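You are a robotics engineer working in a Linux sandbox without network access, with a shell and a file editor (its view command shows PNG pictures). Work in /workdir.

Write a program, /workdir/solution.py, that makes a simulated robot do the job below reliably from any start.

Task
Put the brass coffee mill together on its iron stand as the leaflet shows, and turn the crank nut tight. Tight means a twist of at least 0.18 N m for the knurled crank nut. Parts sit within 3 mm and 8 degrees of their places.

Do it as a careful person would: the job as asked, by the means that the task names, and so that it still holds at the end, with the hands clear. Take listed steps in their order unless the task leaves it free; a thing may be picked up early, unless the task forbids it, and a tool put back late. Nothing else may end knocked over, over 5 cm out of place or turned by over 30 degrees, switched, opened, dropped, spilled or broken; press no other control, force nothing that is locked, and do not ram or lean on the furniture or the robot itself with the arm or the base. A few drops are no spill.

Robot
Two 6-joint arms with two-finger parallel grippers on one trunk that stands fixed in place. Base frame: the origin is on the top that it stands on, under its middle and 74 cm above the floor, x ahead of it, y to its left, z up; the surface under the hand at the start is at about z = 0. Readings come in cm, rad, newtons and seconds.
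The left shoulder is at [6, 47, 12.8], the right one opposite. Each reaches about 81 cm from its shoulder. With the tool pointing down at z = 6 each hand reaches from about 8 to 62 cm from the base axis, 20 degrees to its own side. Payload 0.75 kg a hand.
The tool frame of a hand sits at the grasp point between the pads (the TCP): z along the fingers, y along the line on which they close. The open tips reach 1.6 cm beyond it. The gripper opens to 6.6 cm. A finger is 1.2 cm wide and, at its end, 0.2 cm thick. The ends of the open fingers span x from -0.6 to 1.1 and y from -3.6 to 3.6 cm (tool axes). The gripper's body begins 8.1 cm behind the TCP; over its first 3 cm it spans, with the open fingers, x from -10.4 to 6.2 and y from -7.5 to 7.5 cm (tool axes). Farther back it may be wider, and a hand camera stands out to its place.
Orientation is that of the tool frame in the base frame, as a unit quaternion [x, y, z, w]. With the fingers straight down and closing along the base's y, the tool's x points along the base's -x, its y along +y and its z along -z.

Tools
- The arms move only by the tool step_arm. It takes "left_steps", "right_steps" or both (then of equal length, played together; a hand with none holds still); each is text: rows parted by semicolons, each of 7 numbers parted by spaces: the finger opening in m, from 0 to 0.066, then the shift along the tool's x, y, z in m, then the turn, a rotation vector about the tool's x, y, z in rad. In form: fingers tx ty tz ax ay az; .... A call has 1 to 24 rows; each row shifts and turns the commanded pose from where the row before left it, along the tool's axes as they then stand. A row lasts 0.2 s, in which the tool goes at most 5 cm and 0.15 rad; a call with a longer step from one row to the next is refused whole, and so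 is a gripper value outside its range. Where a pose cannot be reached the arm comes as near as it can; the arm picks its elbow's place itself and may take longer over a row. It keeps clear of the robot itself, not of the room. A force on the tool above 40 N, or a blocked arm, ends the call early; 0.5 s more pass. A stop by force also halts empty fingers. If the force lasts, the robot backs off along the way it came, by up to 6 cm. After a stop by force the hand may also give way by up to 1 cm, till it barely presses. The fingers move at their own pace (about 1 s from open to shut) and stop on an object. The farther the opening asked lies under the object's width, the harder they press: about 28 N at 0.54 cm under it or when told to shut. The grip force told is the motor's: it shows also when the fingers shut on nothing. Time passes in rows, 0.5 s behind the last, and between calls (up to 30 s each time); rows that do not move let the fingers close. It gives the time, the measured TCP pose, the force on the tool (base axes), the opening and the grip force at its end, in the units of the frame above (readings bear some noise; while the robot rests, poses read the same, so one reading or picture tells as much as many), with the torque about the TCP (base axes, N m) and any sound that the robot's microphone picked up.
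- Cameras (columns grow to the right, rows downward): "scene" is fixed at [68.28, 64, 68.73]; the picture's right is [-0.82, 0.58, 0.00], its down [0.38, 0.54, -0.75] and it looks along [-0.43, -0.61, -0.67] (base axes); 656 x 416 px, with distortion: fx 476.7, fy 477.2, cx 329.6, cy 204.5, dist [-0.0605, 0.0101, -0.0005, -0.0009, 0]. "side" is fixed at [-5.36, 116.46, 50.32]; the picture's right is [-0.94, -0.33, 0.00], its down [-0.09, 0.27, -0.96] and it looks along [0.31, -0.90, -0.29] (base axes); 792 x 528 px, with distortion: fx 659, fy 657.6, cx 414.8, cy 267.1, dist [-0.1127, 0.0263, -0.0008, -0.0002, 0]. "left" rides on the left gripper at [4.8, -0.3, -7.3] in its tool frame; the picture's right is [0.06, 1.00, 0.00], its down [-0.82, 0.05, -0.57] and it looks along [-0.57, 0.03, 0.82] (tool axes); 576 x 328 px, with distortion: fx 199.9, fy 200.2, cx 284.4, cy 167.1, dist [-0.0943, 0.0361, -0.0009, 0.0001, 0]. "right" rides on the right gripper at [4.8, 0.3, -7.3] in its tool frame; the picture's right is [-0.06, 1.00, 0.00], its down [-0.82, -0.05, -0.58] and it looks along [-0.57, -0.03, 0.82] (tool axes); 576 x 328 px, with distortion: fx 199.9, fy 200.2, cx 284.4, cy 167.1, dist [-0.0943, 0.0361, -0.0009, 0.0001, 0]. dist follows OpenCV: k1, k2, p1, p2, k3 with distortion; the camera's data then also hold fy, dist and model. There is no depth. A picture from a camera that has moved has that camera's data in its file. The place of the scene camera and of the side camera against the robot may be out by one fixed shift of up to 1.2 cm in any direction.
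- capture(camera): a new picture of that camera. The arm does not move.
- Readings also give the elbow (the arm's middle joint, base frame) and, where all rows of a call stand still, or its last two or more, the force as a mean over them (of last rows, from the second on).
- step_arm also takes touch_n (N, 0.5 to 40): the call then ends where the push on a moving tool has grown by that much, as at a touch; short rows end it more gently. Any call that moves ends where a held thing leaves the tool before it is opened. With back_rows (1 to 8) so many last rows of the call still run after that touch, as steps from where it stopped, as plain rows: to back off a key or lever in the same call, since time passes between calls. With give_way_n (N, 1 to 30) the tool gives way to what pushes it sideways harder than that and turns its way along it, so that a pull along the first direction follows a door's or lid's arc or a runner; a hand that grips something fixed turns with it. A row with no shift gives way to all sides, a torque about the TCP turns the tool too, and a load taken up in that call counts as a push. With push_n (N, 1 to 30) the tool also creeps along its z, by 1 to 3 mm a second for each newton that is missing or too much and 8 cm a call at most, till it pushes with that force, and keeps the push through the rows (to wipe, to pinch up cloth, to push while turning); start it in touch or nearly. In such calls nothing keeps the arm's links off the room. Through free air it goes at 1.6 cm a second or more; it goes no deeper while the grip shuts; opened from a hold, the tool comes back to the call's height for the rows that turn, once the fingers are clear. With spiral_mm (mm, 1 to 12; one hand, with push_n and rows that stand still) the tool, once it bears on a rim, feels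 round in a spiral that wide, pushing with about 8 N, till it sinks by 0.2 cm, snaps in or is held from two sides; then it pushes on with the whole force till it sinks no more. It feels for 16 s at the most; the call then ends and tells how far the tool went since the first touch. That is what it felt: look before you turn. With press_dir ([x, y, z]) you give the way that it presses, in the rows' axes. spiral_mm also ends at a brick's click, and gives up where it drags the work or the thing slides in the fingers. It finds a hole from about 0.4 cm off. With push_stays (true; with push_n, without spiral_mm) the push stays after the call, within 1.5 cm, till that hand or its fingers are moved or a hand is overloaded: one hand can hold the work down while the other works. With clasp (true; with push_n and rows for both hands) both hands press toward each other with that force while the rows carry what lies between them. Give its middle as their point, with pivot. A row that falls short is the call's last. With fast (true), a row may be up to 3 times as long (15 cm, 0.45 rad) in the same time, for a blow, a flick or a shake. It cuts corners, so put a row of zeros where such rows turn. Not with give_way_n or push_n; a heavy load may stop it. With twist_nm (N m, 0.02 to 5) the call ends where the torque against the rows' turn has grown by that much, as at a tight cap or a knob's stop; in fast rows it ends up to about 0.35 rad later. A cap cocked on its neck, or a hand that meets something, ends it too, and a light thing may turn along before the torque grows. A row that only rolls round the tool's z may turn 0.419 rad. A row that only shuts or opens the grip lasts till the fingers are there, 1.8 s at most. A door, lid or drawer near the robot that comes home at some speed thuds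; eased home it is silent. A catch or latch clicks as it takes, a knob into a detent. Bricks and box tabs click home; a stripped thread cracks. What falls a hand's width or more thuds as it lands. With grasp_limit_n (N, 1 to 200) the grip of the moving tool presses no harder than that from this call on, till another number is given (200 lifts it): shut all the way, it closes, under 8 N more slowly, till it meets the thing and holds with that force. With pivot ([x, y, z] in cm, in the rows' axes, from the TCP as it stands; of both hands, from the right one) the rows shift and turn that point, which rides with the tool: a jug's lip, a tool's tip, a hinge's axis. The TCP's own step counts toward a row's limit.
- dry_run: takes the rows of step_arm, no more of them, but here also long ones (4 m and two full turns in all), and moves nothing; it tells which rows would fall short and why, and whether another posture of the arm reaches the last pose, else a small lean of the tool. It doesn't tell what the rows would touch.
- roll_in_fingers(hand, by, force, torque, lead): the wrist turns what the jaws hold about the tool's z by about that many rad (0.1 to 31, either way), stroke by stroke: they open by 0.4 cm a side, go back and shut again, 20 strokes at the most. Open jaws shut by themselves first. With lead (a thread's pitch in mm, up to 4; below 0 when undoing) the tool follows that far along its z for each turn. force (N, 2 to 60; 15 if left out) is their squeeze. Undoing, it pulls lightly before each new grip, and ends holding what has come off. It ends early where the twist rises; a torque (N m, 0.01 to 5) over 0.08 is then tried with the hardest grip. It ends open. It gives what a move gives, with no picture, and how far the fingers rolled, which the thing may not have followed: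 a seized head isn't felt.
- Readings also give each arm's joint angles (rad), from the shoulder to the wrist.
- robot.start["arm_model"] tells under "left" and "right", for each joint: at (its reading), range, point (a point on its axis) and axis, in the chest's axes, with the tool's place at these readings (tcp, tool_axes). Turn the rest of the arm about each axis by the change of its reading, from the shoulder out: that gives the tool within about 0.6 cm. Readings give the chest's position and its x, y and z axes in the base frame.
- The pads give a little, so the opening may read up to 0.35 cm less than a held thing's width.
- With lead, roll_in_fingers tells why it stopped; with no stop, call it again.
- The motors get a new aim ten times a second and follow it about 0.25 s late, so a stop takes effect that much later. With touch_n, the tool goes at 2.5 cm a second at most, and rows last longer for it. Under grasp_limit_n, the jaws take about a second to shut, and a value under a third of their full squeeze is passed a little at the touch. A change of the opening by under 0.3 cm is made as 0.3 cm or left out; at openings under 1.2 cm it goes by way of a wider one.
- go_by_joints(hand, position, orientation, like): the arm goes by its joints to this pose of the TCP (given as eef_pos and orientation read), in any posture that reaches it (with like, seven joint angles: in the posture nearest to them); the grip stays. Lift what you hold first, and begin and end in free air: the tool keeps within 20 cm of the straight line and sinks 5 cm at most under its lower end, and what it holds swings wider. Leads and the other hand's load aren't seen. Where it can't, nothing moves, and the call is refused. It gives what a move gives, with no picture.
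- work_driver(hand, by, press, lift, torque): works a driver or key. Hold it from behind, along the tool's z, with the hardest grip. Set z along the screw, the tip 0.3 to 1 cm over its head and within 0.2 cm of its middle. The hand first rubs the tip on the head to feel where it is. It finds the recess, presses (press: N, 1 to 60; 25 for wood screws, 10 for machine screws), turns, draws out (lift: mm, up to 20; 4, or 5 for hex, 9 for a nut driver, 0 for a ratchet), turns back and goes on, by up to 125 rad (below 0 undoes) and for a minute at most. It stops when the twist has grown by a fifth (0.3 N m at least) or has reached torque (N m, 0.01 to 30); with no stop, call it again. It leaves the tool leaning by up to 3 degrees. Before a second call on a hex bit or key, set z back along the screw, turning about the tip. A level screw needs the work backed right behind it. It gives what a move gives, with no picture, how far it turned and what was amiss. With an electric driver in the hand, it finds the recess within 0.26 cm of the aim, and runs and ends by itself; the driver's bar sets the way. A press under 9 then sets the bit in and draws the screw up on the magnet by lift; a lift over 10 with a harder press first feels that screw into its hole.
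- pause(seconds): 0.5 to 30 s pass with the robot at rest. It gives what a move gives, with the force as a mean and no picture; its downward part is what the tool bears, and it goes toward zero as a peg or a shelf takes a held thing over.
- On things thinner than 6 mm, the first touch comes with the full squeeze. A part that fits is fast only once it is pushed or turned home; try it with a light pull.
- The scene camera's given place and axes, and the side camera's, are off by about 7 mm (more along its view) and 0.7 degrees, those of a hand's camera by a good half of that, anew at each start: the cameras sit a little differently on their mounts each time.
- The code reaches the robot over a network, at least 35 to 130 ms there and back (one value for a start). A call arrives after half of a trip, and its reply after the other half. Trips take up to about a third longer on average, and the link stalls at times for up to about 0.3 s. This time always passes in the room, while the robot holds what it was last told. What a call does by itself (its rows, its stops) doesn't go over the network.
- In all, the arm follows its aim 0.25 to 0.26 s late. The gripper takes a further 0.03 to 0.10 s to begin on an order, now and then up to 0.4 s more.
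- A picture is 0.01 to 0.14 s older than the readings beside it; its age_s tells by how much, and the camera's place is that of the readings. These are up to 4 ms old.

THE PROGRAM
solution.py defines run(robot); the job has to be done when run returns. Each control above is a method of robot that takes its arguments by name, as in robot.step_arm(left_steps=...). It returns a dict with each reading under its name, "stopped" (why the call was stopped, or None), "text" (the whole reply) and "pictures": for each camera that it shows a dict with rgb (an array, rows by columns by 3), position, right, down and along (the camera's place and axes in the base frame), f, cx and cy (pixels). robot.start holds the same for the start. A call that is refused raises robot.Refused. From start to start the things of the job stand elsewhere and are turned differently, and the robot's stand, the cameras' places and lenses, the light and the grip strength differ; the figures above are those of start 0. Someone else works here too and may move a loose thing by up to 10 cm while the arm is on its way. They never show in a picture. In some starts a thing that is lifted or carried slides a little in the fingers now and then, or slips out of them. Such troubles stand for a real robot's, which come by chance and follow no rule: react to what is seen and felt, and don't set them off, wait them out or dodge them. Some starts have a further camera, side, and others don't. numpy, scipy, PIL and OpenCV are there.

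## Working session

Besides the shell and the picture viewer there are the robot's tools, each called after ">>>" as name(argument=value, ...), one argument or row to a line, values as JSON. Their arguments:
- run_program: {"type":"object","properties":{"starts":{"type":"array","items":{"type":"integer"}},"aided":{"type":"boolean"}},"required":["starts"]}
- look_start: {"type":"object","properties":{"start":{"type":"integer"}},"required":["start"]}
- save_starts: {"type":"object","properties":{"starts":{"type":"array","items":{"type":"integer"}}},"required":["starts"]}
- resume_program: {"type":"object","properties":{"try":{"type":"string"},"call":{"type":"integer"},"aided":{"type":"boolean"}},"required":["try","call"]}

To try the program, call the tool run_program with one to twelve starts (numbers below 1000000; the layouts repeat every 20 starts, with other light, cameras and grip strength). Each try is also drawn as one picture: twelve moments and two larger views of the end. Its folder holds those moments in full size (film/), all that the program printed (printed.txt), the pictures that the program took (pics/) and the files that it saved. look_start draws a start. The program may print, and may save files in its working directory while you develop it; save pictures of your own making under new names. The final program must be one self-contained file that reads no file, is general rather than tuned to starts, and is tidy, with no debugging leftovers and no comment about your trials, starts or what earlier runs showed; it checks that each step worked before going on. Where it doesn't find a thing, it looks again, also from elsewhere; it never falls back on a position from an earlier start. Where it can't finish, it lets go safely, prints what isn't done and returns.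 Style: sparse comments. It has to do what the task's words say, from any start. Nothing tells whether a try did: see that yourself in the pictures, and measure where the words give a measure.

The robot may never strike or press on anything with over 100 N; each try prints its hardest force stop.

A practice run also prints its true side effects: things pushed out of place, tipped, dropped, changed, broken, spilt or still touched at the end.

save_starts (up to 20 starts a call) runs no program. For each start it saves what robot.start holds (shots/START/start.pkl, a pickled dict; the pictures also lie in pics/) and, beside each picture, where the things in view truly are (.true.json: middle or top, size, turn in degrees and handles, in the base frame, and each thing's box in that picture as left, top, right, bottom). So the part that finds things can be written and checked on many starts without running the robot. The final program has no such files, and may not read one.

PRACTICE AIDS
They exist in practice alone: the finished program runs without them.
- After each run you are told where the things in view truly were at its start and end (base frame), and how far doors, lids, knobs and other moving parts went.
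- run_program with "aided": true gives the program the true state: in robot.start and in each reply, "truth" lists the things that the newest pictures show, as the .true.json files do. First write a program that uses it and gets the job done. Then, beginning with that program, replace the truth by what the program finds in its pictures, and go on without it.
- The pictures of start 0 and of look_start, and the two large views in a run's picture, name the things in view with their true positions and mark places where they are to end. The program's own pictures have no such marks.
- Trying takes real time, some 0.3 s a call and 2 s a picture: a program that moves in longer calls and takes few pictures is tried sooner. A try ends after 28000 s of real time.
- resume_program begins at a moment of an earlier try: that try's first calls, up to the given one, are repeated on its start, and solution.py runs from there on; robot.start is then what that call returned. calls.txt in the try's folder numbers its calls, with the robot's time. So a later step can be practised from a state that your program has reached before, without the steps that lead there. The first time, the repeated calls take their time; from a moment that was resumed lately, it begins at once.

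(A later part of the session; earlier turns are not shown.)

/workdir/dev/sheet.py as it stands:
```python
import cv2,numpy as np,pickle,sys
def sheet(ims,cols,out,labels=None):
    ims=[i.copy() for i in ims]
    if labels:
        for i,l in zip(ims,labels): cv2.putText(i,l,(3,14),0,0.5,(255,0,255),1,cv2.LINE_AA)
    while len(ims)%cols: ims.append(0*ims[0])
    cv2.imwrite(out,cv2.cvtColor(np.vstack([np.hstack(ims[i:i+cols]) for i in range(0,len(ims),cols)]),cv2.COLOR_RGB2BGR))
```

```bash
cd /workdir && cat src/b_shapes.py src/b_sizes.py
```

```text
# ---------------------------------------------------------------- shapes

class Lathe:
    """A solid of revolution about an upright axis; outline is (radius, height), anticlockwise."""

    def __init__(self, outline, at=(0, 0, 0), brass=True):
        self.outline, self.at, self.brass = outline, np.array(at, float), brass
        self.a = np.array(outline, float)
        self.e = np.roll(self.a, -1, 0) - self.a
        self.n = unit(self.e[:, ::-1] * [1, -1])

    def moved(self, dz):
        return Lathe(self.outline, self.at + dz * UP, self.brass)

    def hits(self, eye, D):
        """For each ray eye + t D and each face, the least t at which they meet."""
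        c, a, e, n = eye - self.at, self.a, self.e, self.n
        w = (n * a).sum(1)
        u0, u1, k = w - n[:, 1] * c[2], -n[:, 1] * D[:, 2:], n[:, 0] ** 2
        A = k * (D[:, :2] ** 2).sum(1)[:, None] - u1 * u1
        B = k * (D[:, :2] @ c[:2])[:, None] - u0 * u1
        disc = B * B - A * (k * (c[:2] @ c[:2]) - u0 * u0)
        out = np.full(A.shape, np.inf)
        with np.errstate(all='ignore'):
            for sign in (1, -1):
                t = (sign * np.sqrt(np.maximum(disc, 0)) - B) / A
                r, z = np.hypot(c[0] + t * D[:, :1], c[1] + t * D[:, 1:2]), c[2] + t * D[:, 2:]
                f = ((r - a[:, 0]) * e[:, 0] + (z - a[:, 1]) * e[:, 1]) / (e * e).sum(1)
                on = (f >= 0) & (f <= 1) & (t > 0) & (np.abs(r * n[:, 0] + z * n[:, 1] - w) < 1e-3)
                out = np.where(on & (t < out), t, out)
        return out

    def lines(self, eye, density):
        """Points on outlines and creases as seen from the eye, their tangents, and which are outlines."""
        c = eye - self.at
        far, towards = np.hypot(c[0], c[1]) + 1e-9, np.arctan2(c[1], c[0])
        for (r, z), e, n1, n2 in zip(self.a, self.e, np.roll(self.n, 1, 0), self.n):
            step = np.hypot(far, c[2] - z) / density
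            if r > 0:
                phi = np.linspace(0, 2 * np.pi, max(12, int(2 * np.pi * r / step)), endpoint=False)
                f1, f2 = (n[0] * (far * np.cos(phi) - r) + n[1] * (c[2] - z) > 0 for n in (n1, n2))
                outline = (f1 != f2) & (n1[0] * n2[1] > n1[1] * n2[0])
                keep = outline | (f1 & f2 & (n1 @ n2 < 0.6))
                cos, sin = np.cos(phi[keep] + towards), np.sin(phi[keep] + towards)
                yield np.c_[r * cos, r * sin, z + 0 * cos] + self.at, np.c_[-sin, cos, 0 * cos], outline[keep]
            if n2[0] > 0.02 and abs(r - n2[1] * (c[2] - z) / n2[0]) < far:
                half = np.arccos((r - n2[1] * (c[2] - z) / n2[0]) / far)
                count = max(1, round(norm(e) / step))
                f = (np.arange(count) + 0.5) / count
                for phi in (towards + half, towards - half):
                    out = np.array([np.cos(phi), np.sin(phi)])
                    yield (np.c_[np.outer(r + f * e[0], out), z + f * e[1]] + self.at,
                           np.tile(unit(np.r_[e[0] * out, e[1]]), (count, 1)), np.ones(count, bool))


def outside(*excess):
    """Signed distance from a solid, given how far points lie beyond each of its bounds."""
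    return np.sqrt(sum(np.maximum(e, 0) ** 2 for e in excess)) + np.minimum(functools.reduce(np.maximum, excess), 0)


class Drum:
    def __init__(self, radius, height, x=0.0):
        self.radius, self.height, self.x = radius, height, x

    def distance(self, P):
        x, y, z = P.T
        return outside(np.hypot(x - self.x, y) - self.radius, np.abs(z - self.height / 2) - self.height / 2)

    def skin(self):
        heights = np.linspace(0, self.height, int(self.height / 2.5) + 2)
        return np.vstack([circle(12) * self.radius + (self.x, 0, z) for z in heights])


class Box:
    def __init__(self, low, high, brass=True):
        self.low, self.high, self.brass = np.array(low, float), np.array(high, float), brass

    def moved(self, dz):
        return Box(self.low + dz * UP, self.high + dz * UP, self.brass)

    def distance(self, P):
        return outside(*(np.abs(P - (self.low + self.high) / 2) - (self.high - self.low) / 2).T)

    def skin(self):
        P = np.array(list(itertools.product(*(np.linspace(a, b, int((b - a) / 2.6) + 2)
                                              for a, b in zip(self.low, self.high)))))
        return P[self.distance(P) > -0.01]

    def hits(self, eye, D):
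        a, b = (self.low - eye) / (D + 1e-12), (self.high - eye) / (D + 1e-12)
        near, far = np.minimum(a, b).max(1), np.maximum(a, b).min(1)
        return np.where((near < far)[:, None], np.c_[near, far], np.inf)

    def lines(self, eye, density):
        ends = np.array([self.low, self.high])
        facing = np.array([eye < self.low, eye > self.high])
        for axis, s1, s2 in itertools.product(range(3), (0, 1), (0, 1)):
            i, j = (axis + 1) % 3, (axis + 2) % 3
            if facing[s1, i] or facing[s2, j]:
                count = max(1, round(np.ptp(ends[:, axis]) * density / norm(eye - ends.mean(0))))
                P = np.zeros((count, 3))
                P[:, i], P[:, j] = ends[s1, i], ends[s2, j]
                P[:, axis] = np.linspace(*ends[:, axis], 2 * count + 1)[1::2]
                yield P, np.tile(np.eye(3)[axis], (count, 1)), np.full(count, facing[s1, i] != facing[s2, j])


class Shape:
    def __init__(self, *solids):
        self.solids = solids

    def skin(self):
        return np.vstack([solid.skin() for solid in self.solids])

    def distance(self, T, P):
        P = apply(inv(T), P)
        return functools.reduce(np.minimum, (solid.distance(P) for solid in self.solids))

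    def hits(self, eye, P):
        return np.hstack([solid.hits(eye, P - eye) for solid in self.solids])

    def first_hit(self, eye, P):
        """How far along the way from the eye to each point the shape is first met."""
        return self.hits(eye, P).min(1)

    def edges(self, eye, density):
        """Visible edge points, their tangents and weights, and which of them bound brass."""
        lines = [(*line, np.full(len(line[0]), solid.brass)) for solid in self.solids
                 for line in solid.lines(eye, density)]
        P, tangent, outline, brass = (np.concatenate(column) for column in zip(*lines))
        gap = (self.hits(eye, P) - 1) * np.linalg.norm(P - eye, axis=1)[:, None]
        visible = gap.min(1) > -0.12
        outer = outline & ~((gap > 0.25) & np.isfinite(gap)).any(1)
        return P[visible], tangent[visible], (0.4 + 0.3 * outline + 0.3 * outer)[visible], (brass & outer)[visible]


# Each part's origin is the middle of its foot; the crank's is that of its hub, with its bar along x.
SHAPES = {
    'stand': Shape(Lathe([(0, 0), (5.5, 0), (5.5, 1.1), (5.2, 1.4), (3.5, 1.4), (3.2, 3.6), (2.8, 3.6), (2.65, 3.3),
                          (2.65, 1.4), (0, 1.4)], brass=False)),
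    'cup': Shape(Lathe([(0, 0), (2.45, 0), (2.55, 0.1), (2.55, 4.8), (2.34, 4.8), (2.34, 0.3), (0, 0.3)])),
    'housing': Shape(Lathe([(1.95, 0), (2.08, 0), (2.25, 0.3), (2.25, 0.8), (2.55, 0.8), (2.55, 2.6), (2.3, 2.6),
                            (2.3, 1.6), (1.95, 1)]),
                     Lathe([(0.55, 0), (1.2, 0), (1.2, 1.2), (0.65, 1.2), (0.55, 0.95)])),
    'spindle': Shape(Lathe([(0, 0), (0.45, 0), (0.45, 1), (1.4, 1), (1.4, 1.2), (0.7, 3.07), (0.5, 3.07), (0.5, 12),
                            (0.42, 12), (0.42, 12.85), (0.29, 12.85), (0.29, 13.55), (0.2, 13.7), (0, 13.7)],
                           brass=False)),
    'ring': Shape(Lathe([(1.5, 0), (2.12, 0), (2.2, 0.1), (2.2, 2.23), (2.1, 2.4), (1.7, 2.4)], brass=False)),
    'barrel': Shape(Lathe([(2.31, 0), (2.55, 0), (2.55, 7), (2.31, 7)])),
    'bearing': Shape(Lathe([(1.9, 0), (2.1, 0), (2.25, 0.3), (2.25, 0.6), (2.55, 0.6), (2.55, 1), (1.9, 1)]),
                     Lathe([(0.53, 0), (0.9, 0), (0.9, 2.6), (0.78, 2.8), (0.53, 2.8)])),
    'cover': Shape(Lathe([(1, 0), (2.55, 0), (2.55, 0.8), (2.39, 1.15), (1.98, 1.45), (1.15, 1.7), (0.95, 1.7)])),
    'crank': Shape(Lathe([(0, 0), (1.06, 0), (1.06, 0.95), (0, 0.95)]), Box((0.9, -0.57, 0), (7.75, 0.57, 0.32)),
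                   Box((-0.36, -0.36, 0.94), (0.36, 0.36, 0.96), brass=False),
                   Lathe([(0, 0.32), (0.64, 0.32), (0.98, 0.9), (0.98, 2.65), (0.6, 3.3), (0, 3.3)], (7.27, 0, 0))),
    'nut': Shape(Lathe([(0, 0), (0.9, 0), (0.9, 0.22), (1.3, 0.22), (1.3, 1.25), (0.9, 1.55), (0.45, 1.75), (0, 1.8)])),
}
SIZE = {'stand': (5.5, 3.6), 'cup': (2.55, 4.8), 'housing': (2.55, 2.6), 'spindle': (1.4, 13.7), 'ring': (2.2, 2.4),
        'barrel': (2.55, 7.0), 'bearing': (2.55, 2.8), 'cover': (2.55, 1.7), 'crank': (1.06, 3.3), 'nut': (1.3, 1.8)}

# A finger's outline as its camera sees it, in the tool frame with the jaws shut, and the rest of what it hides.
FINGER = np.array([(1.88, 2.57, -3.76), (0.86, 0.04, 1.63), (-0.11, -0.01, 1.5), (-2.6, 0.7, -5.07)])
FINGER_SHADE = np.array([(2.6, 4.5, -4.6), (-3.2, 1.0, -6.5), (-1.0, 6.0, -6.5)])
PAD = np.array([0.35, 0.0, 1.1])
FINGERTIP = np.array([0.7, 0.0, 1.6])


@functools.lru_cache(None)
def gripper(width):
    """Boxes in the tool frame that enclose the gripper."""
    boxes = [Box((-2.6, -7.5, -10.5), (2.2, 7.5, -8.1)), Box((-10.4, -2.4, -14), (-2.6, 2.4, -10)),
             Box((2.2, -1.8, -10.5), (6.2, 1.8, -7.2)), Box((-3.6, -3.6, -23), (3.6, 3.6, -10.5))]
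    for x0, x1, thick, z0, z1 in ((-0.3, 0.9, 0.4, 0.7, 1.6), (-0.9, 1.3, 1.1, -0.8, 0.7),
                                  (-1.7, 1.7, 2.0, -2.8, -0.8), (-2.8, 2.4, 3.0, -8.1, -2.8)):
        boxes += [Box((x0, y, z0), (x1, y + thick, z1)) for y in (width / 2, -width / 2 - thick)]
    return Shape(*boxes)


# Plain solids that enclose each part, for keeping clear of it.
BULK = {name: Shape(Drum(*size)) for name, size in SIZE.items()}
BULK.update(stand=Shape(Drum(5.5, 1.4), Drum(3.5, 3.6)), spindle=Shape(Drum(1.4, 3), Drum(0.5, 13.7)),
            crank=Shape(Drum(1.06, 0.95), Box((0.9, -0.57, 0), (7.3, 0.57, 0.32)), Drum(1, 3.3, 7.27)))
```

```bash
cd /workdir && cat src/c_vision.py src/c_wdetect.py
```

```text
# ---------------------------------------------------------------- vision

class View:
    """A picture with its lens data; T is the camera's pose."""

    def __init__(self, pic):
        self.img = pic['rgb'].astype(np.float32)
        u, _, vt = np.linalg.svd(np.column_stack([pic['right'], pic['down'], pic['along']]))
        self.T = pose(pic['position'], u @ vt)
        self.f = np.array([pic['f'], pic.get('fy', pic['f'])], float)
        self.c = np.array([pic['cx'], pic['cy']], float)
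        self.dist = np.array(pic.get('dist', np.zeros(5)), float)
        self.size = np.array(self.img.shape[1::-1])
        self.hidden = np.zeros(self.img.shape[:2], np.float32)

    def project(self, P):
        q = (P - self.T[:3, 3]) @ self.T[:3, :3]
        z = np.maximum(q[..., 2], 1e-2)
        x, y = q[..., 0] / z, q[..., 1] / z
        r2 = np.minimum(x * x + y * y, 5.0)
        k1, k2, p1, p2, k3 = self.dist
        g = 1 + r2 * (k1 + r2 * (k2 + r2 * k3))
        return np.stack([x * g + 2 * p1 * x * y + p2 * (r2 + 2 * x * x),
                         y * g + p1 * (r2 + 2 * y * y) + 2 * p2 * x * y], -1) * self.f + self.c

    def rays(self, uv):
        K = np.array([[self.f[0], 0, self.c[0]], [0, self.f[1], self.c[1]], [0, 0, 1]])
        n = cv2.undistortPointsIter(np.array(uv, float).reshape(-1, 1, 2), K, self.dist, None, None, (3, 20, 1e-6))
        return unit(np.c_[n.reshape(-1, 2), np.ones(len(n))]) @ self.T[:3, :3].T

    def at(self, img, uv):
        uv = np.asarray(uv, np.float32)
        grid = uv.reshape(-1, uv.shape[-2], 2)
        out = cv2.remap(img, grid, None, cv2.INTER_LINEAR, borderMode=cv2.BORDER_REPLICATE)
        return out.reshape(uv.shape[:-1] + img.shape[2:])

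    def shows(self, uv, behind_fingers=True):
        inside = ((uv > 2) & (uv < self.size - 3)).all(-1)
        return inside & (self.at(self.hidden, uv) < 0.5) if behind_fingers else inside

    def mask_fingers(self, tool, width):
        for side in (-1, 1):
            outline = np.vstack([FINGER_SHADE[0], FINGER, FINGER_SHADE[1:]]) * [1, side, 1] + [0, side * width / 2, 0]
            fine = np.vstack([np.linspace(a, b, 8) for a, b in zip(outline, np.roll(outline, -1, 0))])
            cv2.fillPoly(self.hidden, [np.rint(self.project(apply(tool, fine))).astype(np.int32)], 1.0)
        self.hidden = cv2.dilate(self.hidden, np.ones((5, 5), np.uint8))


class Fit:
    """A shape's pose in one picture, with its information matrix and the share of its edges found."""

    def __init__(self, T, info, score, seen):
        self.T, self.info, self.score, self.seen = T, info, score, seen


def tint(rgb):
    return (rgb[..., 0] - rgb[..., 2]) / (rgb[..., 0] + rgb[..., 2] + 20)


def edge_strength(view, uv, normal, brass, reach):
    """Strength and likelihood of an edge along each normal, every half pixel from -reach to reach."""
    s = np.arange(-reach - 1, reach + 1.01, 0.5)
    line = uv[:, None] + normal[:, None] * s[:, None]
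    along = (normal[:, ::-1] * [1, -1])[:, None]
    before, on, after = (view.at(view.img, line + k * along) for k in (-1.2, 0, 1.2))
    I = (before + on + after) / 3
    across = np.linalg.norm(I[:, 3:-1] - I[:, 1:-3], axis=2)
    sideways = np.linalg.norm((after - before)[:, 2:-2], axis=2)
    gain = 10 / np.sqrt(I[:, 2:-2].mean(2) + 10)
    clean, light, colour = np.maximum(across - 0.5 * sideways, 0) * gain, I ** np.float32(1.3), tint(I)
    shadow = brass[:, None] * np.maximum(1 - np.abs(colour[:, 4:] - colour[:, :-4]) / 0.16, 0)
    return np.linalg.norm(light[:, 3:-1] - light[:, 1:-3], axis=2), clean / (clean + 15) * (1 - 0.65 * shadow)


def fit(view, shape, T, spread, others=(), held=False, tries=1500):
    """Fits a shape's edges to a picture. spread is a root of the covariance of the guess T."""
    spread = np.diag(spread) if np.ndim(spread) == 1 else spread
    prior = np.linalg.inv(spread @ spread.T)
    moved = np.zeros(6)
    reach = None
    for last in (0, 0, 0, 0, 1):
        eye = view.T[:3, 3]
        P, tangent, weight, brass = shape.edges(apply(inv(T), eye), view.f[0] / (3.0 if reach is None else 2.0))
        P, tangent = apply(T, P), tangent @ T[:3, :3].T
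        uv = view.project(P)
        ok = view.shows(uv, not held) if len(P) else np.zeros(0, bool)
        for other, where in others:
            ok[ok] = other.first_hit(apply(inv(where), eye), apply(inv(where), P[ok])) > 0.98
        if ok.sum() < 12:
            return Fit(T, np.zeros((6, 6)), 0.0, 0)
        P, tangent, weight, uv = P[ok], tangent[ok], weight[ok], uv[ok]
        normal = unit(view.project(P + 0.01 * tangent) - uv)[:, ::-1] * [1, -1]
        J = np.stack([((view.project(P + 0.01 * e) - uv) * normal).sum(1) * 100 for e in np.eye(3)], 1)
        J = np.c_[J, np.cross(P - T[:3, 3], J)]
        sway = np.sqrt(((J @ spread) ** 2).sum(1).mean())
        reach = int(np.clip(2.5 * sway + 2, 3, 30)) if reach is None else max(2, reach // 3)
        strength, likely = edge_strength(view, uv, normal, brass[ok], reach)
        d = np.zeros(6)
        if reach > 2:
            offsets = np.arange(len(P)) * likely.shape[1]
            scale = min(1.0, reach / (2.5 * sway))
            for level in range(4):
                guesses = d + rng.normal(size=(tries, 6)) @ spread.T * scale * 0.55 ** level
                guesses[0] = d
                table = cv2.GaussianBlur(likely, (0, 1), max(0.5, reach / 4 * 0.55 ** level)) * weight[:, None]
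                index = np.clip(2 * (guesses @ J.T + reach) + 0.5, 0, likely.shape[1] - 1).astype(np.int32)
                cost = (((guesses + moved) @ prior) * (guesses + moved)).sum(1)
                d = guesses[(table.take(index + offsets).sum(1) / weight.sum() - 0.003 * cost).argmax()]
        a, b, c = strength[:, :-2], strength[:, 1:-1], strength[:, 2:]
        peak = (b > a) & (b >= c)
        place = (np.arange(1, b.shape[1] + 1) + peak * 0.5 * (a - c) / np.minimum(a - 2 * b + c, -1e-6)) / 2 - reach
        for width in (1.5, 1.0, 0.7, 0.7, 0.55, 0.55):
            p = peak * likely[:, 1:-1] ** 2 * np.exp(-0.5 * ((place - (J @ d)[:, None]) / width) ** 2)
            total = p.sum(1) + 1e-9
            w = weight * total / (total + 0.08)
            info = (J * w[:, None]).T @ J
            d = np.linalg.solve(info + prior, J.T @ (w * (p * place).sum(1) / total) - prior @ moved)
        moved += d
        T = nudged(T, d)
        if reach == 2 and np.abs(J @ d).max() < 0.7:
            break
    result = Fit(T, info, w.sum() / weight.sum(), weight.sum())
    result.uv, result.w = uv + normal * (J @ d)[:, None], w / weight  # DEV
    return result


def find_fingers(views, width):
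    """Shift of the fingers from where the camera's given mount puts them; views are in the tool frame."""
    P, tangent = [], []
    for side in (-1, 1):
        corners = FINGER * [1, side, 1] + [0, side * width / 2, 0]
        for a, b, n in zip(corners, corners[1:], (24, 6, 24)):
            P.append(np.linspace(a, b, n + 2)[1:-1])
            tangent.append(np.tile(unit(a - b) * side, (n, 1)))
    P, tangent = np.vstack(P), np.vstack(tangent)
    view, light = views[0], np.mean([np.sqrt(v.img.max(2)) for v in views], 0)
    normal = unit(view.project(P + 0.01 * tangent) - view.project(P))[:, ::-1] * [1, -1]
    shift = np.zeros(3)
    for spread, gap in ((0.5, 4), (0.2, 2.5), (0.08, 1.5), (0.03, 0.8), (0.012, 0.6)):
        guesses = shift + rng.normal(size=(2000, 3)) * spread
        uv = view.project(P + guesses[:, None])
        contrast = np.clip(view.at(light, uv + normal * gap) - view.at(light, uv - normal * gap), -3, 6).mean(1)
        shift = guesses[contrast.argmax()]
    return shift


BOARD_TOP = 1.2
IRON = ('stand', 'spindle', 'ring')
# The radius of the dark blob that a part makes on the table, and the heights at which its middle may appear.
BLOBS = {'stand': (5.5, [1.5]), 'cup': (2.5, [2.4, 3.8]), 'housing': (2.5, [1.4, 2.2]), 'spindle': (1.3, [1.5]),
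         'ring': (2.5, [1.2]), 'barrel': (2.5, [1.5, 2.8, 4.1, 5.4, 6.7]), 'bearing': (2.5, [1.1]),
         'cover': (2.5, [0.7]), 'crank': (1.3, [1.7]), 'nut': (1.3, [0.9])}
# What likeness a clear view of each part gives: some have edges that seldom show.
FULL_LIKENESS = {'stand': 0.4, 'cup': 0.38, 'housing': 0.33, 'spindle': 0.3, 'ring': 0.38, 'barrel': 0.38,
                 'bearing': 0.28, 'cover': 0.41, 'crank': 0.38, 'nut': 0.43}


def table_grid(step, z):
    X, Y = np.meshgrid(np.arange(-2, 60, step), np.arange(-48, 48, step))
    return np.dstack([X, Y, np.full(X.shape, z)])


def on_plane(view, uv, z):
    eye, ray = view.T[:3, 3], view.rays(uv)[0]
    return eye + ray * (z - eye[2]) / ray[2]


def steeply_seen(view, P, limit=2.1):
    eye = view.T[:3, 3]
    return view.shows(view.project(P)) & (np.linalg.norm(P - eye, axis=-1) < limit * (eye[2] - P[..., 2]))


def whiteness(view, P):
    """1 where these points show the board, -1 on the wooden table, 0 on anything dark or unseen."""
    uv = view.project(P)
    rgb = view.at(view.img, uv)
    return np.clip((0.19 - tint(rgb)) / 0.05, -1, 1) * (rgb[..., 2] > 55) * view.shows(uv)


def dark_blobs(view, radius):
    """Pixels where something of about this radius lies on the table. Brass and iron are dark in blue."""
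    P = table_grid(radius / 4, 2.2)
    uv, valid = view.project(P), steeply_seen(view, P).astype(np.float32)
    dark = -np.log(view.at(view.img, uv)[..., 2] + 25) * valid
    inner, outer = (cv2.GaussianBlur(dark, (0, 0), s) / (cv2.GaussianBlur(valid, (0, 0), s) + 1e-6) for s in (2.4, 5))
    contrast = (inner - outer) * valid
    return uv[(contrast > 0.13) & (contrast >= cv2.dilate(contrast, np.ones((7, 7))))]


def likeness(view, name, found):
    """How well a fit's edges and colours agree with the named part, and how much of it is in view."""
    if found.score < 0.4:
        return 0.0
    eye, shape, back = view.T[:3, 3], SHAPES[name], inv(found.T)
    uv = view.project(apply(found.T, shape.edges(apply(back, eye), 60)[0]))
    grid = np.dstack(np.meshgrid(*np.linspace(uv.min(0), uv.max(0), 20).T)).reshape(-1, 2)
    inside = grid[np.isfinite(shape.first_hit(apply(back, eye), apply(back, eye + view.rays(grid))))]
    shown = view.shows(inside) if len(inside) else np.zeros(1, bool)
    if shown.mean() < 0.4:
        return 0.0
    rgb = view.at(view.img, inside[shown])
    colour, dark = np.median(tint(rgb)), np.clip((105 - rgb[:, 2]) / 40, 0, 1).mean()
    factors = [shown.mean() / 0.4 - 1, (0.4 - colour if name in IRON else colour - 0.2) / 0.1,
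               dark / (0.25 if name == 'spindle' else 0.85 if name == 'stand' else 0.5) * 2 - 1]
    return (found.score - 0.4) * np.prod(np.clip(factors, 0, 1))


def guesses(view, name, uv):
    """Poses in which the named part could lie at this pixel: level, or slanting off the board's edge."""
    radius, heights = BLOBS[name]
    ways = circle(24)
    for height in heights:
        foot = on_plane(view, uv, BOARD_TOP + height) - height * UP
        if name == 'crank':
            bars = view.project(foot + 0.2 * UP - ways[:, None] * np.linspace(2.5, 7.5, 8)[:, None])
            for i in np.argsort(view.at(view.img, bars)[..., 2].mean(1))[:2]:
                yield pose(foot - 7.27 * ways[i], rot_z(np.arctan2(ways[i, 1], ways[i, 0])))
            continue
        white = whiteness(view, foot + ways * (radius + 2))
        yield pose(on_plane(view, uv, height + BOARD_TOP * (white.mean() > -0.2)) - height * UP)
        if name != 'spindle' and (white > 0.5).sum() > 2 and (white < -0.5).sum() > 4:
            R = rot(np.cross(unit((white - white.mean()) @ ways), UP) * min(0.42, 1.2 / radius))
            yield pose(on_plane(view, uv, height + 0.8) - height * R[:, 2], R)


def floors(view, name, T):
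    """The lowest and highest that a part's foot can be here, going by what it is seen to lie on."""
    if name == 'spindle':
        return BOARD_TOP + 0.4, BOARD_TOP + 0.4
    white = whiteness(view, T[:3, 3] + circle(24) * (8.5 if name == 'crank' else BLOBS[name][0] + 1.2))
    board, table = (white > 0.5).sum(), (white < -0.5).sum()
    if board > 11 and table < 3:
        return BOARD_TOP, BOARD_TOP
    return (0.0, 0.0) if table > 15 and board == 0 else (0.0, BOARD_TOP + 0.4)


class Sighting:
    """A part's pose relative to the camera of one picture."""

    def __init__(self, view, name, found):
        self.arm, self.q, self.name, self.seen = view.arm, view.q, name, inv(view.T) @ found.T
        self.picture = id(view.q)
        self.likeness, self.floors = likeness(view, name, found), floors(view, name, found.T)
        noise = np.diag([0.12, 0.12, 0.12, 0.009, 0.009, 0.009]) ** 2
        self.info = np.linalg.inv(np.linalg.inv(found.info / 4 + 1e-3 * np.eye(6)) + noise)

    @property
    def T(self):
        return self.arm.camera(self.q) @ self.seen


def detect(view, names):
    """Sightings of the named parts at the dark blobs of a picture."""
    found, view.T = [], view.arm.camera(view.q)
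    for radius in {BLOBS[name][0] for name in names}:
        for uv in dark_blobs(view, radius):
            inside = on_plane(view, uv, 2.2) + radius * np.vstack([0.25 * circle(6), 0.6 * circle(10)])
            greyest, yellowest = np.percentile(tint(view.at(view.img, view.project(inside))), (25, 75))
            for name in names:
                if BLOBS[name][0] != radius or (greyest > 0.45 if name in IRON else yellowest < 0.2 and name != 'crank'):
                    continue
                for T in guesses(view, name, uv):
                    ray = unit(T[:3, 3] - view.T[:3, 3])
                    spread = np.diag([0.18 * radius] * 3 + [0.05 + 0.15 * tilt(T)] * 2 + [turn_spread(name, 0.1)])
                    spread[:3, :3] += np.outer(ray, ray)
                    match = fit(view, SHAPES[name], T, spread, tries=600)
                    if match.score > 0.45:
                        found.append(Sighting(view, name, match))
    return [sighting for sighting in found if sighting.likeness > 0.03]


def turn_spread(name, angle):
    return angle if name == 'crank' else 1e-3
```

```bash
cd /workdir && cat dev/env.py | head -80; ls runs/032_start2 runs/032_start8 | head -60; grep -n -B6 -A22 "held nut" runs/032_start8/printed.txt | cut -c1-200
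```

```text
import sys, glob, pickle, os
os.environ['OMP_NUM_THREADS']='1'
for f in sorted(glob.glob('/workdir/src/*.py'))+['/workdir/dev/devlib.py']: exec(compile(open(f).read(), f, 'exec'))
sys.path.insert(0,'/workdir/dev')
from sheet import sheet
def rundir(k): return sorted(glob.glob('/workdir/runs/%s*'%k), key=len)[0]
def loadlog(k): return pickle.load(open(rundir(k)+'/log.pkl','rb'))
class Fake:
    Refused = ValueError
    def __init__(s, start): s.start = start
def surveyset(k):
    d = rundir(k); start = pickle.load(open(d + '/start.pkl', 'rb')); L = loadlog(k)
    arms = [Arm(Fake(start), s) for s in ('left', 'right')]; views = []
    for a in arms:
        a.find_mount([View(e['pic']) for e in L if e['cam'] == a.side])
    for e in L:
        a = arms[e['cam'] == 'right']; a.read(e['read'])
        v = View(e['pic']); v.arm, v.q, v.T = a, a.q.copy(), a.camera(a.q); v.mask_fingers(a.tool, a.width); views.append(v)
    return arms, views, L[-1]['truth']
import json
def picfiles(k):
    f = [p for p in glob.glob(rundir(k) + '/pics/*.png') if not os.path.basename(p).startswith('000_')]
    return sorted(f, key=lambda p: int(os.path.basename(p).split('_')[0]))
def loadpic(p):
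    d = json.load(open(p[:-4] + '.json')); d['rgb'] = cv2.imread(p)[:, :, ::-1].copy(); return d
def loadstate(k, name):
    return Unpick(open(sorted(glob.glob(rundir(k) + '/state_%s*.pkl' % name))[0], 'rb')).load()[0]
def review(job, k, i, L=None, width=None):
    """the view of picture i of a run"""
    L = L or loadlog(k); e = L[i]; arm = job.arms[e['cam'] == 'right']; v = View(loadpic(picfiles(k)[i - len(L)]))
    q = solve(arm.shoulder, v.T @ inv(arm.given_mount)); v.arm, v.q, v.T = arm, q, e.get('T', arm.camera(q))
    if 'hidden' in e: v.hidden = np.unpackbits(e['hidden'])[:v.hidden.size].reshape(v.hidden.shape).astype(np.float32)
    else: v.mask_fingers(arm.true_chain(q)[0], width or 6.6)
    return v
runs/032_start2:
calls.txt
film
film.png
log.pkl
moves.pkl
pics
printed.txt
solution.py
state_barrel_242.pkl
state_bearing_312.pkl
state_cover_394.pkl
state_crank_507.pkl
state_cup_24.pkl
state_housing_65.pkl
state_nut_562.pkl
state_nut_576.pkl
state_nut_577.pkl
state_nut_578.pkl
state_nut_579.pkl
state_nut_580.pkl
state_ring_173.pkl
state_spindle_116.pkl

runs/032_start8:
calls.txt
film
film.png
log.pkl
moves.pkl
pics
printed.txt
solution.py
state_barrel_291.pkl
state_bearing_355.pkl
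state_check_905.pkl
state_cover_435.pkl
state_crank_492.pkl
state_cup_24.pkl
state_cup_27.pkl
state_end_909.pkl
state_housing_72.pkl
state_nut_548.pkl
state_nut_560.pkl
state_nut_561.pkl
state_nut_562.pkl
state_nut_563.pkl
state_nut_564.pkl
state_ring_175.pkl
state_spindle_125.pkl
state_tighten_594.pkl
123-[548] gauge crank spindle [-0.05  0.01 -0.05] t6.8 true [-0.07  0.11  0.04] t6/1 [[68, 40, 72], [60, 15, 56]] 
124-[548] CHECKPOINT nut t 504 cpu 72
125-[548] grip nut right lean 20 cost 1.4 [ 0.71  0.54  1.51  0.14  0.78 -0.49]
126-[550] sight nut [-0.06  0.13 -0.06] tilt 0 score 0.86 like 0.46
127-[552] sight nut [-0.01  0.    0.07] tilt 1 score 0.83 like 0.43
128-[556] grasp miss [ 0.08 -0.04 -0.05]
129:[559] held nut 2.45 [-0.05  0.09  0.01] tilt 2 score 0.67 | true [45.0, -11.3, 5.3] t1 y-16
130-Setback: there is no free way for the right hand
131-[560] setback
132-[560] CHECKPOINT nut t 520 cpu 73
133-Setback: there is no free way for the right hand
134-[561] setback
135-[561] CHECKPOINT nut t 521 cpu 73
136-Setback: there is no free way for the right hand
137-[562] setback
138-[562] CHECKPOINT nut t 522 cpu 74
139-Setback: there is no free way for the right hand
140-[563] setback
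141-[563] CHECKPOINT nut t 523 cpu 74
142-Setback: there is no free way for the right hand
143-[564] setback
144-[564] CHECKPOINT nut t 524 cpu 74
145-[569] gauge nut crank [-2.68 -3.59  2.69] t0.5 true [-2.62 -3.77  2.54] t1/6 [[72, 0, 65], [55, 58, 53]] 
146-[572] gauge nut crank [-0.02 -0.21  1.93] t0.7 true [ 0.06 -0.18  1.83] t0/6 [[59, 60, 69], [56, 56, 61]] 
147-[576] gauge nut crank [-0.02  0.04  0.63] t0.7 true [0.06 0.02 0.54] t1/6 [[59, 58, 68], [56, 58, 75]] 
148-[588] lowered to 19.11 of 19.00
149-[590] gauge nut crank [-0.11 -0.01 -0.19] t2.1 true [-0.16  0.02 -0.16] t1/7 [[63, 67, 69], [58, 59, 79]] 
150-[594] gauge nut crank [-0.08 -0.04  0.11] t1.5 true [-0.01  0.03  0.06] t0/6 [[67, 66, 83], [56, 57, 70]] 
151-[594] CHECKPOINT tighten t 550 cpu 76
```

```bash
cd /workdir && awk '/CHECKPOINT crank/{f=1} f' runs/032_start4/printed.txt | cut -c1-170 | head -150
```

```text
[482] CHECKPOINT crank t 514 cpu 107
[488] square 85 [40 36 31 27 24 23 21 20 19 19 19 21 22 25 30 35 40 42] | true [21.0, 1.4, 13.6] t0 y-94
[488] grip crank right lean 15 cost 2.2 [ 1.06  0.52  1.52 -0.18  0.88  0.82]
[490] sight crank [-0.02 -0.08  0.16] tilt 1 score 0.78 like 0.38
[492] sight crank [-0.07  0.03  0.12] tilt 2 score 0.78 like 0.38
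[494] grasp miss [ 0.09 -0.01  0.01]
[497] held crank 2.01 [-0.01  0.05 -0.02] tilt 2 score 0.72 | true [36.8, -2.4, 6.2] t1 y28
[501] gauge crank spindle [-1.21 -4.06  2.6 ] t1.0 true [-1.28 -3.89  2.55] t2/0 [[70, 12, 66], [64, 25, 56]] 
[504] gauge crank spindle [ 0.01 -0.07  1.89] t0.5 true [-0.02  0.12  1.87] t1/0 [[64, 33, 69], [64, 25, 70]] 
[509] gauge crank spindle [-0.08  0.07  0.81] t0.4 true [-0.08  0.32  0.78] t1/0 [[62, 24, 68], [65, 25, 73]] 
[525] lowered to 19.38 of 18.80
[527] gauge crank spindle [-0.1   0.22  0.09] t1.5 true [-0.1   0.38  0.07] t0/0 [[63, 28, 67], [62, 18, 69]] 
[529] gauge crank spindle [-0.11  0.23  0.09] t1.5 true [-0.11  0.38  0.07] t1/0 [[63, 29, 66], [61, 17, 69]] 
[534] gauge crank spindle [-0.14  0.11  0.51] t0.4 true [-0.2   0.27  0.51] t1/0 [[63, 30, 68], [64, 22, 72]] 
[541] gauge crank spindle [0.02 0.13 0.62] t0.8 true [-0.12  0.32  0.58] t1/0 [[62, 33, 67], [63, 22, 74]] 
[554] lowered to 18.79 of 18.80
[556] gauge crank spindle [-0.11  0.08  0.21] t2.1 true [-0.14  0.25  0.15] t1/1 [[63, 11, 69], [63, 16, 63]] 
[560] gauge crank spindle [-0.14 -0.    0.71] t0.2 true [-0.2   0.32  0.65] t1/2 [[63, 22, 68], [63, 17, 65]] 
[574] lowered to 19.39 of 17.60
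[576] gauge crank spindle [-0.15  0.33  1.02] t5.1 true [-0.18  0.59  1.07] t4/0 [[64, 27, 69], [63, 17, 65]] 
[578] gauge crank spindle [-0.15  0.36  1.05] t5.0 true [-0.18  0.59  1.06] t4/0 [[64, 32, 68], [62, 18, 64]] 
[583] gauge crank spindle [-0.15  0.13  1.19] t0.4 true [-0.13  0.29  1.22] t1/0 [[66, 24, 68], [63, 23, 69]] 
[601] lowered to 18.32 of 17.60
[603] gauge crank spindle [-0.07  0.09 -0.13] t1.8 true [-0.14  0.23 -0.24] t1/2 [[60, 14, 69], [61, 19, 56]] 
[605] gauge crank spindle [-0.07 -0.06 -0.2 ] t1.8 true [-0.14  0.23 -0.24] t1/2 [[66, 22, 69], [62, 17, 57]] 
[609] gauge crank spindle [-0.11  0.03  0.79] t0.4 true [-0.17  0.41  0.76] t1/2 [[64, 28, 67], [63, 19, 61]] 
[629] lowered to 19.16 of 17.60
[631] gauge crank spindle [-0.34  0.48  1.08] t11.1 true [-0.45  0.56  1.07] t11/0 [[66, 37, 68], [65, 17, 53]] 
[633] gauge crank spindle [-0.34  0.5   1.06] t11.3 true [-0.44  0.54  1.08] t11/0 [[65, 37, 69], [64, 16, 54]] 
[637] gauge crank spindle [-0.02  0.16  1.11] t0.2 true [-0.11  0.18  1.14] t1/0 [[68, 20, 69], [63, 24, 70]] 
[651] lowered to 18.30 of 17.60
[653] gauge crank spindle [-0.07  0.07 -0.19] t1.9 true [-0.03  0.12 -0.23] t1/2 [[67, 14, 67], [62, 20, 61]] 
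[655] gauge crank spindle [-0.07  0.07 -0.2 ] t2.0 true [-0.03  0.12 -0.23] t1/2 [[67, 15, 67], [62, 18, 62]] 
[660] gauge crank spindle [-0.11  0.11  0.64] t0.1 true [-0.11  0.33  0.56] t1/2 [[68, 19, 62], [63, 16, 52]] 
[675] lowered to 18.31 of 17.60
[677] gauge crank spindle [-0.07 -0.03 -0.09] t1.9 true [-0.15  0.4  -0.09] t1/3 [[68, 11, 62], [63, 18, 50]] 
[679] gauge crank spindle [-0.07 -0.02 -0.08] t1.9 true [-0.15  0.4  -0.09] t1/3 [[67, 15, 63], [63, 15, 54]] 
[686] gauge crank spindle [-0.15  0.96  0.91] t1.0 true [-0.13  0.92  0.91] t2/0 [[63, 32, 72], [62, 21, 68]] 
[690] gauge crank spindle [ 0.13 -0.1   0.92] t0.4 true [ 0.17 -0.06  0.96] t1/0 [[67, 18, 72], [64, 23, 71]] 
[703] lowered to 18.28 of 17.60
[705] gauge crank spindle [ 0.06  0.07 -0.1 ] t2.2 true [ 0.1   0.07 -0.02] t2/0 [[69, 16, 70], [63, 20, 66]] 
[707] gauge crank spindle [ 0.09  0.09 -0.09] t2.1 true [ 0.1   0.07 -0.03] t2/0 [[68, 14, 70], [64, 21, 67]] 
[711] gauge crank spindle [-0.05  0.1   0.84] t0.8 true [-0.01  0.23  0.85] t1/1 [[67, 23, 56], [66, 16, 55]] 
[733] lowered to 18.36 of 17.60
[735] gauge crank spindle [-0.   -0.07 -0.05] t2.5 true [-0.11  0.17 -0.13] t1/2 [[70, 16, 52], [67, 16, 60]] 
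Setback: the crank does not go on
[735] setback
[735] CHECKPOINT crank t 706 cpu 118
[737] gauge crank spindle [-0.01 -0.06 -0.05] t2.4 true [-0.01  0.17 -0.13] t1/2 [[69, 15, 53], [66, 16, 60]] 
[741] gauge crank spindle [-0.12  0.16  0.43] t0.8 true [-0.13  0.4   0.43] t1/2 [[69, 10, 66], [64, 21, 70]] 
[754] lowered to 17.44 of 17.60
[756] gauge crank spindle [-0.07  0.02 -0.96] t2.5 true [-0.11  0.23 -1.02] t2/2 [[69, 21, 61], [64, 17, 56]] 
[760] gauge crank spindle [-0.05  0.04 -0.05] t6.1 true [-0.1   0.06 -0.16] t6/1 [[67, 25, 58], [64, 20, 57]] 
[760] CHECKPOINT nut t 724 cpu 119
[760] grip nut right lean 10 cost 0.1 [ 1.02  0.25  1.94 -0.09  0.77  0.59]
[762] sight nut [ 0.09  0.04 -0.12] tilt 0 score 0.84 like 0.44
[764] sight nut [0.02 0.03 0.07] tilt 0 score 0.78 like 0.38
[766] grasp miss [0.02 0.06 0.01]
[768]   STOPPED stopped in row 4 (right hand): the held thing left the tool
Setback: the nut is not where it was
[768] setback
[770] CHECKPOINT nut t 736 cpu 119
[772] map nut MISSING
[774] map nut 0.23 e0.7
[776] map nut 0.23 e0.7
[778] map nut 0.23 e0.7
[780] map nut 0.23 e0.7
[782] map nut 0.23 e0.7
[784] map nut 0.36 e0.7
[786] map nut 0.36 e0.7
[788] map nut 0.51 e0.4
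[788] grip nut right lean 10 cost 0.1 [ 1.    0.25  1.96 -0.02  0.75  0.26]
[791] sight nut [ 0.13  0.14 -0.16] tilt 0 score 0.83 like 0.43
[793] sight nut [-0.02  0.03  0.01] tilt 0 score 0.82 like 0.42
[795] grasp miss [-0.02 -0.03  0.03]
[798] held nut 2.43 [-0.03  0.06 -0.1 ] tilt 1 score 0.57 | true [28.4, -12.9, 5.8] t0 y61
[801] gauge nut crank [-1.48 -4.13  2.55] t8.6 true [-1.4  -4.11  2.68] t2/6 [[65, 81, 47], [57, 57, 59]] 
Setback: the nut cannot be lined up
[801] setback
[801] CHECKPOINT nut t 786 cpu 129
Setback: the nut has to be taken with another grip
[814] setback
[816] CHECKPOINT nut t 806 cpu 130
[816] grip nut left lean 10 cost 0.0 [-1.07  0.67  1.23  0.09  1.11 -0.33]
[819] sight nut [ 0.    0.09 -0.42] tilt 1 score 0.75 like 0.35
[821] sight nut [ 0.01 -0.05 -0.  ] tilt 1 score 0.72 like 0.32
[833] grasp miss [ 0.06 -0.07 -0.07]
[836] held nut 2.43 [-0.09  0.21 -0.  ] tilt 1 score 0.59 | true [33.2, 0.4, 5.3] t1 y76
[839] gauge nut crank [-1.12  3.16  3.16] t3.1 true [-1.19  3.38  3.23] t0/6 [[57, 64, 53], [61, 55, 42]] 
[842] gauge nut crank [0.07 0.2  1.97] t0.9 true [0.06 0.35 2.11] t3/6 [[44, 68, 54], [60, 53, 47]] 
[846] gauge nut crank [-0.13  0.03  0.68] t1.1 true [-0.15  0.27  0.72] t2/6 [[46, 62, 59], [60, 53, 52]] 
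[858] lowered to 19.34 of 19.00
[860] gauge nut crank [-0.16  0.18  0.17] t0.8 true [-0.05  0.36  0.25] t3/6 [[48, 65, 59], [60, 52, 39]] 
[862] gauge nut crank [-0.16  0.18  0.16] t1.0 true [-0.05  0.36  0.26] t3/6 [[47, 64, 57], [59, 50, 40]] 
[867] gauge nut crank [-0.1   0.07  0.63] t0.1 true [-0.13  0.17  0.74] t2/6 [[47, 64, 61], [60, 49, 53]] 
[885] lowered to 19.42 of 19.00
[887] gauge nut crank [-0.07  0.    0.15] t1.0 true [-0.13  0.08  0.24] t1/6 [[48, 66, 59], [60, 53, 44]] 
[889] gauge nut crank [-0.08 -0.02  0.16] t1.0 true [-0.14  0.08  0.24] t1/6 [[49, 64, 60], [60, 54, 41]] 
[894] gauge nut crank [-0.1  -0.12  0.63] t0.6 true [-0.13 -0.04  0.74] t2/6 [[44, 63, 60], [60, 52, 54]] 
[907] lowered to 19.45 of 19.00
[909] gauge nut crank [-0.09  0.05  0.15] t1.1 true [-0.12  0.18  0.24] t1/6 [[47, 69, 61], [59, 50, 44]] 
[911] gauge nut crank [-0.12  0.07  0.16] t1.4 true [-0.12  0.18  0.24] t1/6 [[49, 66, 60], [60, 49, 45]] 
[916] gauge nut crank [0.01 0.18 0.39] t0.2 true [-0.03  0.26  0.44] t2/6 [[48, 70, 61], [60, 50, 47]] 
[928] lowered to 19.44 of 19.00
[930] gauge nut crank [-0.11  0.18  0.16] t0.5 true [-0.14  0.27  0.27] t1/6 [[47, 67, 59], [60, 52, 36]] 
[932] gauge nut crank [-0.12  0.18  0.16] t0.7 true [-0.14  0.28  0.18] t1/6 [[48, 67, 58], [61, 53, 37]] 
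[936] gauge nut crank [-0.21 -0.07  0.49] t0.3 true [-0.24 -0.03  0.54] t1/6 [[49, 65, 59], [62, 54, 48]] 
[963] lowered to 19.15 of 19.00
[965] gauge nut crank [ 0.01 -0.13 -0.15] t0.8 true [ 0.01 -0.13 -0.08] t1/7 [[49, 66, 58], [62, 52, 41]] 
[969] gauge nut crank [ 0.01 -0.11  0.13] t4.5 true [ 0.04 -0.04  0.22] t1/6 [[51, 65, 72], [61, 55, 52]] 
[969] CHECKPOINT tighten t 919 cpu 135
[969] post left 0 2.1 -0.4 turn -75 cost 5.2
[975] sight nut [-0.14  0.35 -0.11] tilt 0 score 0.60 like 0.20
[981] nut [21.08  1.33 20.15] 0.67 [ 0.   -0.03  0.12] 2.47 | n-c -44 cr 85 t6 [21.0, 1.5, 21.1]
[982] stroke 144 total 144 twist -0.03 friction 0.10 proof 0.00 2.43 
[988] nut [21.15  1.23 20.13] 0.74 [-0.08  0.04  0.18] 2.32 | n-c -48 cr -61 t6 [21.0, 1.4, 21.1]
[989] stroke 144 total 288 twist 0.02 friction 0.10 proof 0.00 2.32 
[998] nut [21.15  1.25 20.11] 0.76 [-0.07  0.02  0.02] 2.43 | n-c -123 cr -130 t6 [21.1, 1.4, 21.1]
[999] stroke 144 total 432 twist 0.00 friction 0.07 proof 0.00 2.32 
[1004] nut [21.11  1.21 20.12] 0.72 [-0.04 -0.08 -0.03] 2.39 | n-c 106 cr -132 t7 [21.1, 1.3, 21.0]
[1005] stroke 144 total 576 twist 0.08 friction 0.07 proof 0.00 2.32 
[1009] nut [21.2   1.17 20.08] 0.77 [-0.18  0.11 -0.04] 2.32 | n-c -27 cr -128 t7 [21.0, 1.4, 21.0]
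[1010] stroke 143 total 719 twist 0.04 friction 0.09 proof 0.00 2.32 
[1016] nut [21.07  1.15 20.04] 0.76 [ 0.01  0.05 -0.09] 2.32 | n-c -158 cr -130 t8 [21.0, 1.3, 21.0]
[1017] stroke 144 total 863 twist 0.00 friction 0.08 proof 0.00 2.32 
[1024] nut [21.11  1.18 19.99] 0.75 [ 0.03 -0.01 -0.13] 2.39 | n-c 60 cr -132 t8 [21.1, 1.3, 20.9]
[1025] stroke 144 total 1007 twist 0.07 friction 0.08 proof 0.00 2.32 
[1031] nut [21.17  1.18 19.95] 0.77 [-0.05  0.01 -0.13] 2.43 | n-c -76 cr -132 t8 [21.1, 1.3, 20.9]
[1032] stroke 144 total 1151 twist 0.02 friction 0.08 proof 0.00 2.32 
[1038] nut [21.15  1.15 19.95] 0.74 [-0.02  0.02 -0.14] 2.43 | n-c 148 cr -132 t8 [21.1, 1.3, 20.9]
[1039] stroke 144 total 1295 twist 0.01 friction 0.08 proof 0.00 2.32 
[1045] nut [21.17  1.23 19.89] 0.76 [-0.03  0.05  0.06] 2.39 | n-c 14 cr -132 t8 [21.1, 1.4, 20.8]
[1046] stroke 145 total 1439 twist 0.04 friction 0.08 proof 0.00 2.32 
[1053] nut [21.17  1.25 19.84] 0.77 [-0.1   0.02 -0.19] 2.43 | n-c -124 cr -132 t8 [21.1, 1.4, 20.8]
[1054] stroke 144 total 1583 twist 0.00 friction 0.08 proof 0.00 2.32 
[1059] nut [21.11  1.18 19.83] 0.70 [-0.02 -0.08  0.07] 2.39 | n-c 105 cr -131 t8 [21.1, 1.3, 20.7]
[1060] stroke 144 total 1727 twist 0.01 friction 0.08 proof 0.00 2.32 
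[1066] nut [21.13  1.16 19.81] 0.71 [0.05 0.02 0.05] 2.39 | n-c -29 cr -132 t8 [21.1, 1.3, 20.7]
[1067] stroke 144 total 1871 twist 0.04 friction 0.08 proof 0.00 2.32 
[1073] nut [21.13  1.15 19.77] 0.67 [-0.06 -0.01  0.1 ] 2.32 | n-c -161 cr -129 t7 [21.1, 1.3, 20.7]
[1074] stroke 144 total 2015 twist 0.01 friction 0.08 proof 0.00 2.32 
[1081] nut [21.18  1.15 19.74] 0.72 [0.02 0.09 0.12] 2.32 | n-c 67 cr -130 t6 [21.1, 1.3, 20.6]
[1082] stroke 144 total 2159 twist 0.02 friction 0.08 proof 0.00 2.32 
[1087] nut [21.13  1.2  19.68] 0.72 [-0.09 -0.03  0.09] 2.32 | n-c -71 cr -128 t4 [21.0, 1.4, 20.6]
[1088] stroke 143 total 2302 twist 0.05 friction 0.08 proof 0.00 2.32 
[1095] nut [21.12  1.18 19.65] 0.70 [ 0.01 -0.07  0.22] 2.36 | n-c 155 cr -128 t3 [21.2, 1.3, 20.6]
[1096] stroke 144 total 2446 twist 0.04 friction 0.08 proof 0.00 2.32 
[1102] nut [21.27  1.   19.64] 0.71 [-0.02 -0.01  0.05] 2.39 | n-c 17 cr -133 t1 [21.2, 1.2, 20.5]
[1103]   STOPPED stopped in row 10 (left hand): the torque grew by the amount asked
[1103] stroke 72 total 2518 twist 0.14 friction 0.08 proof 0.00 2.32 
```

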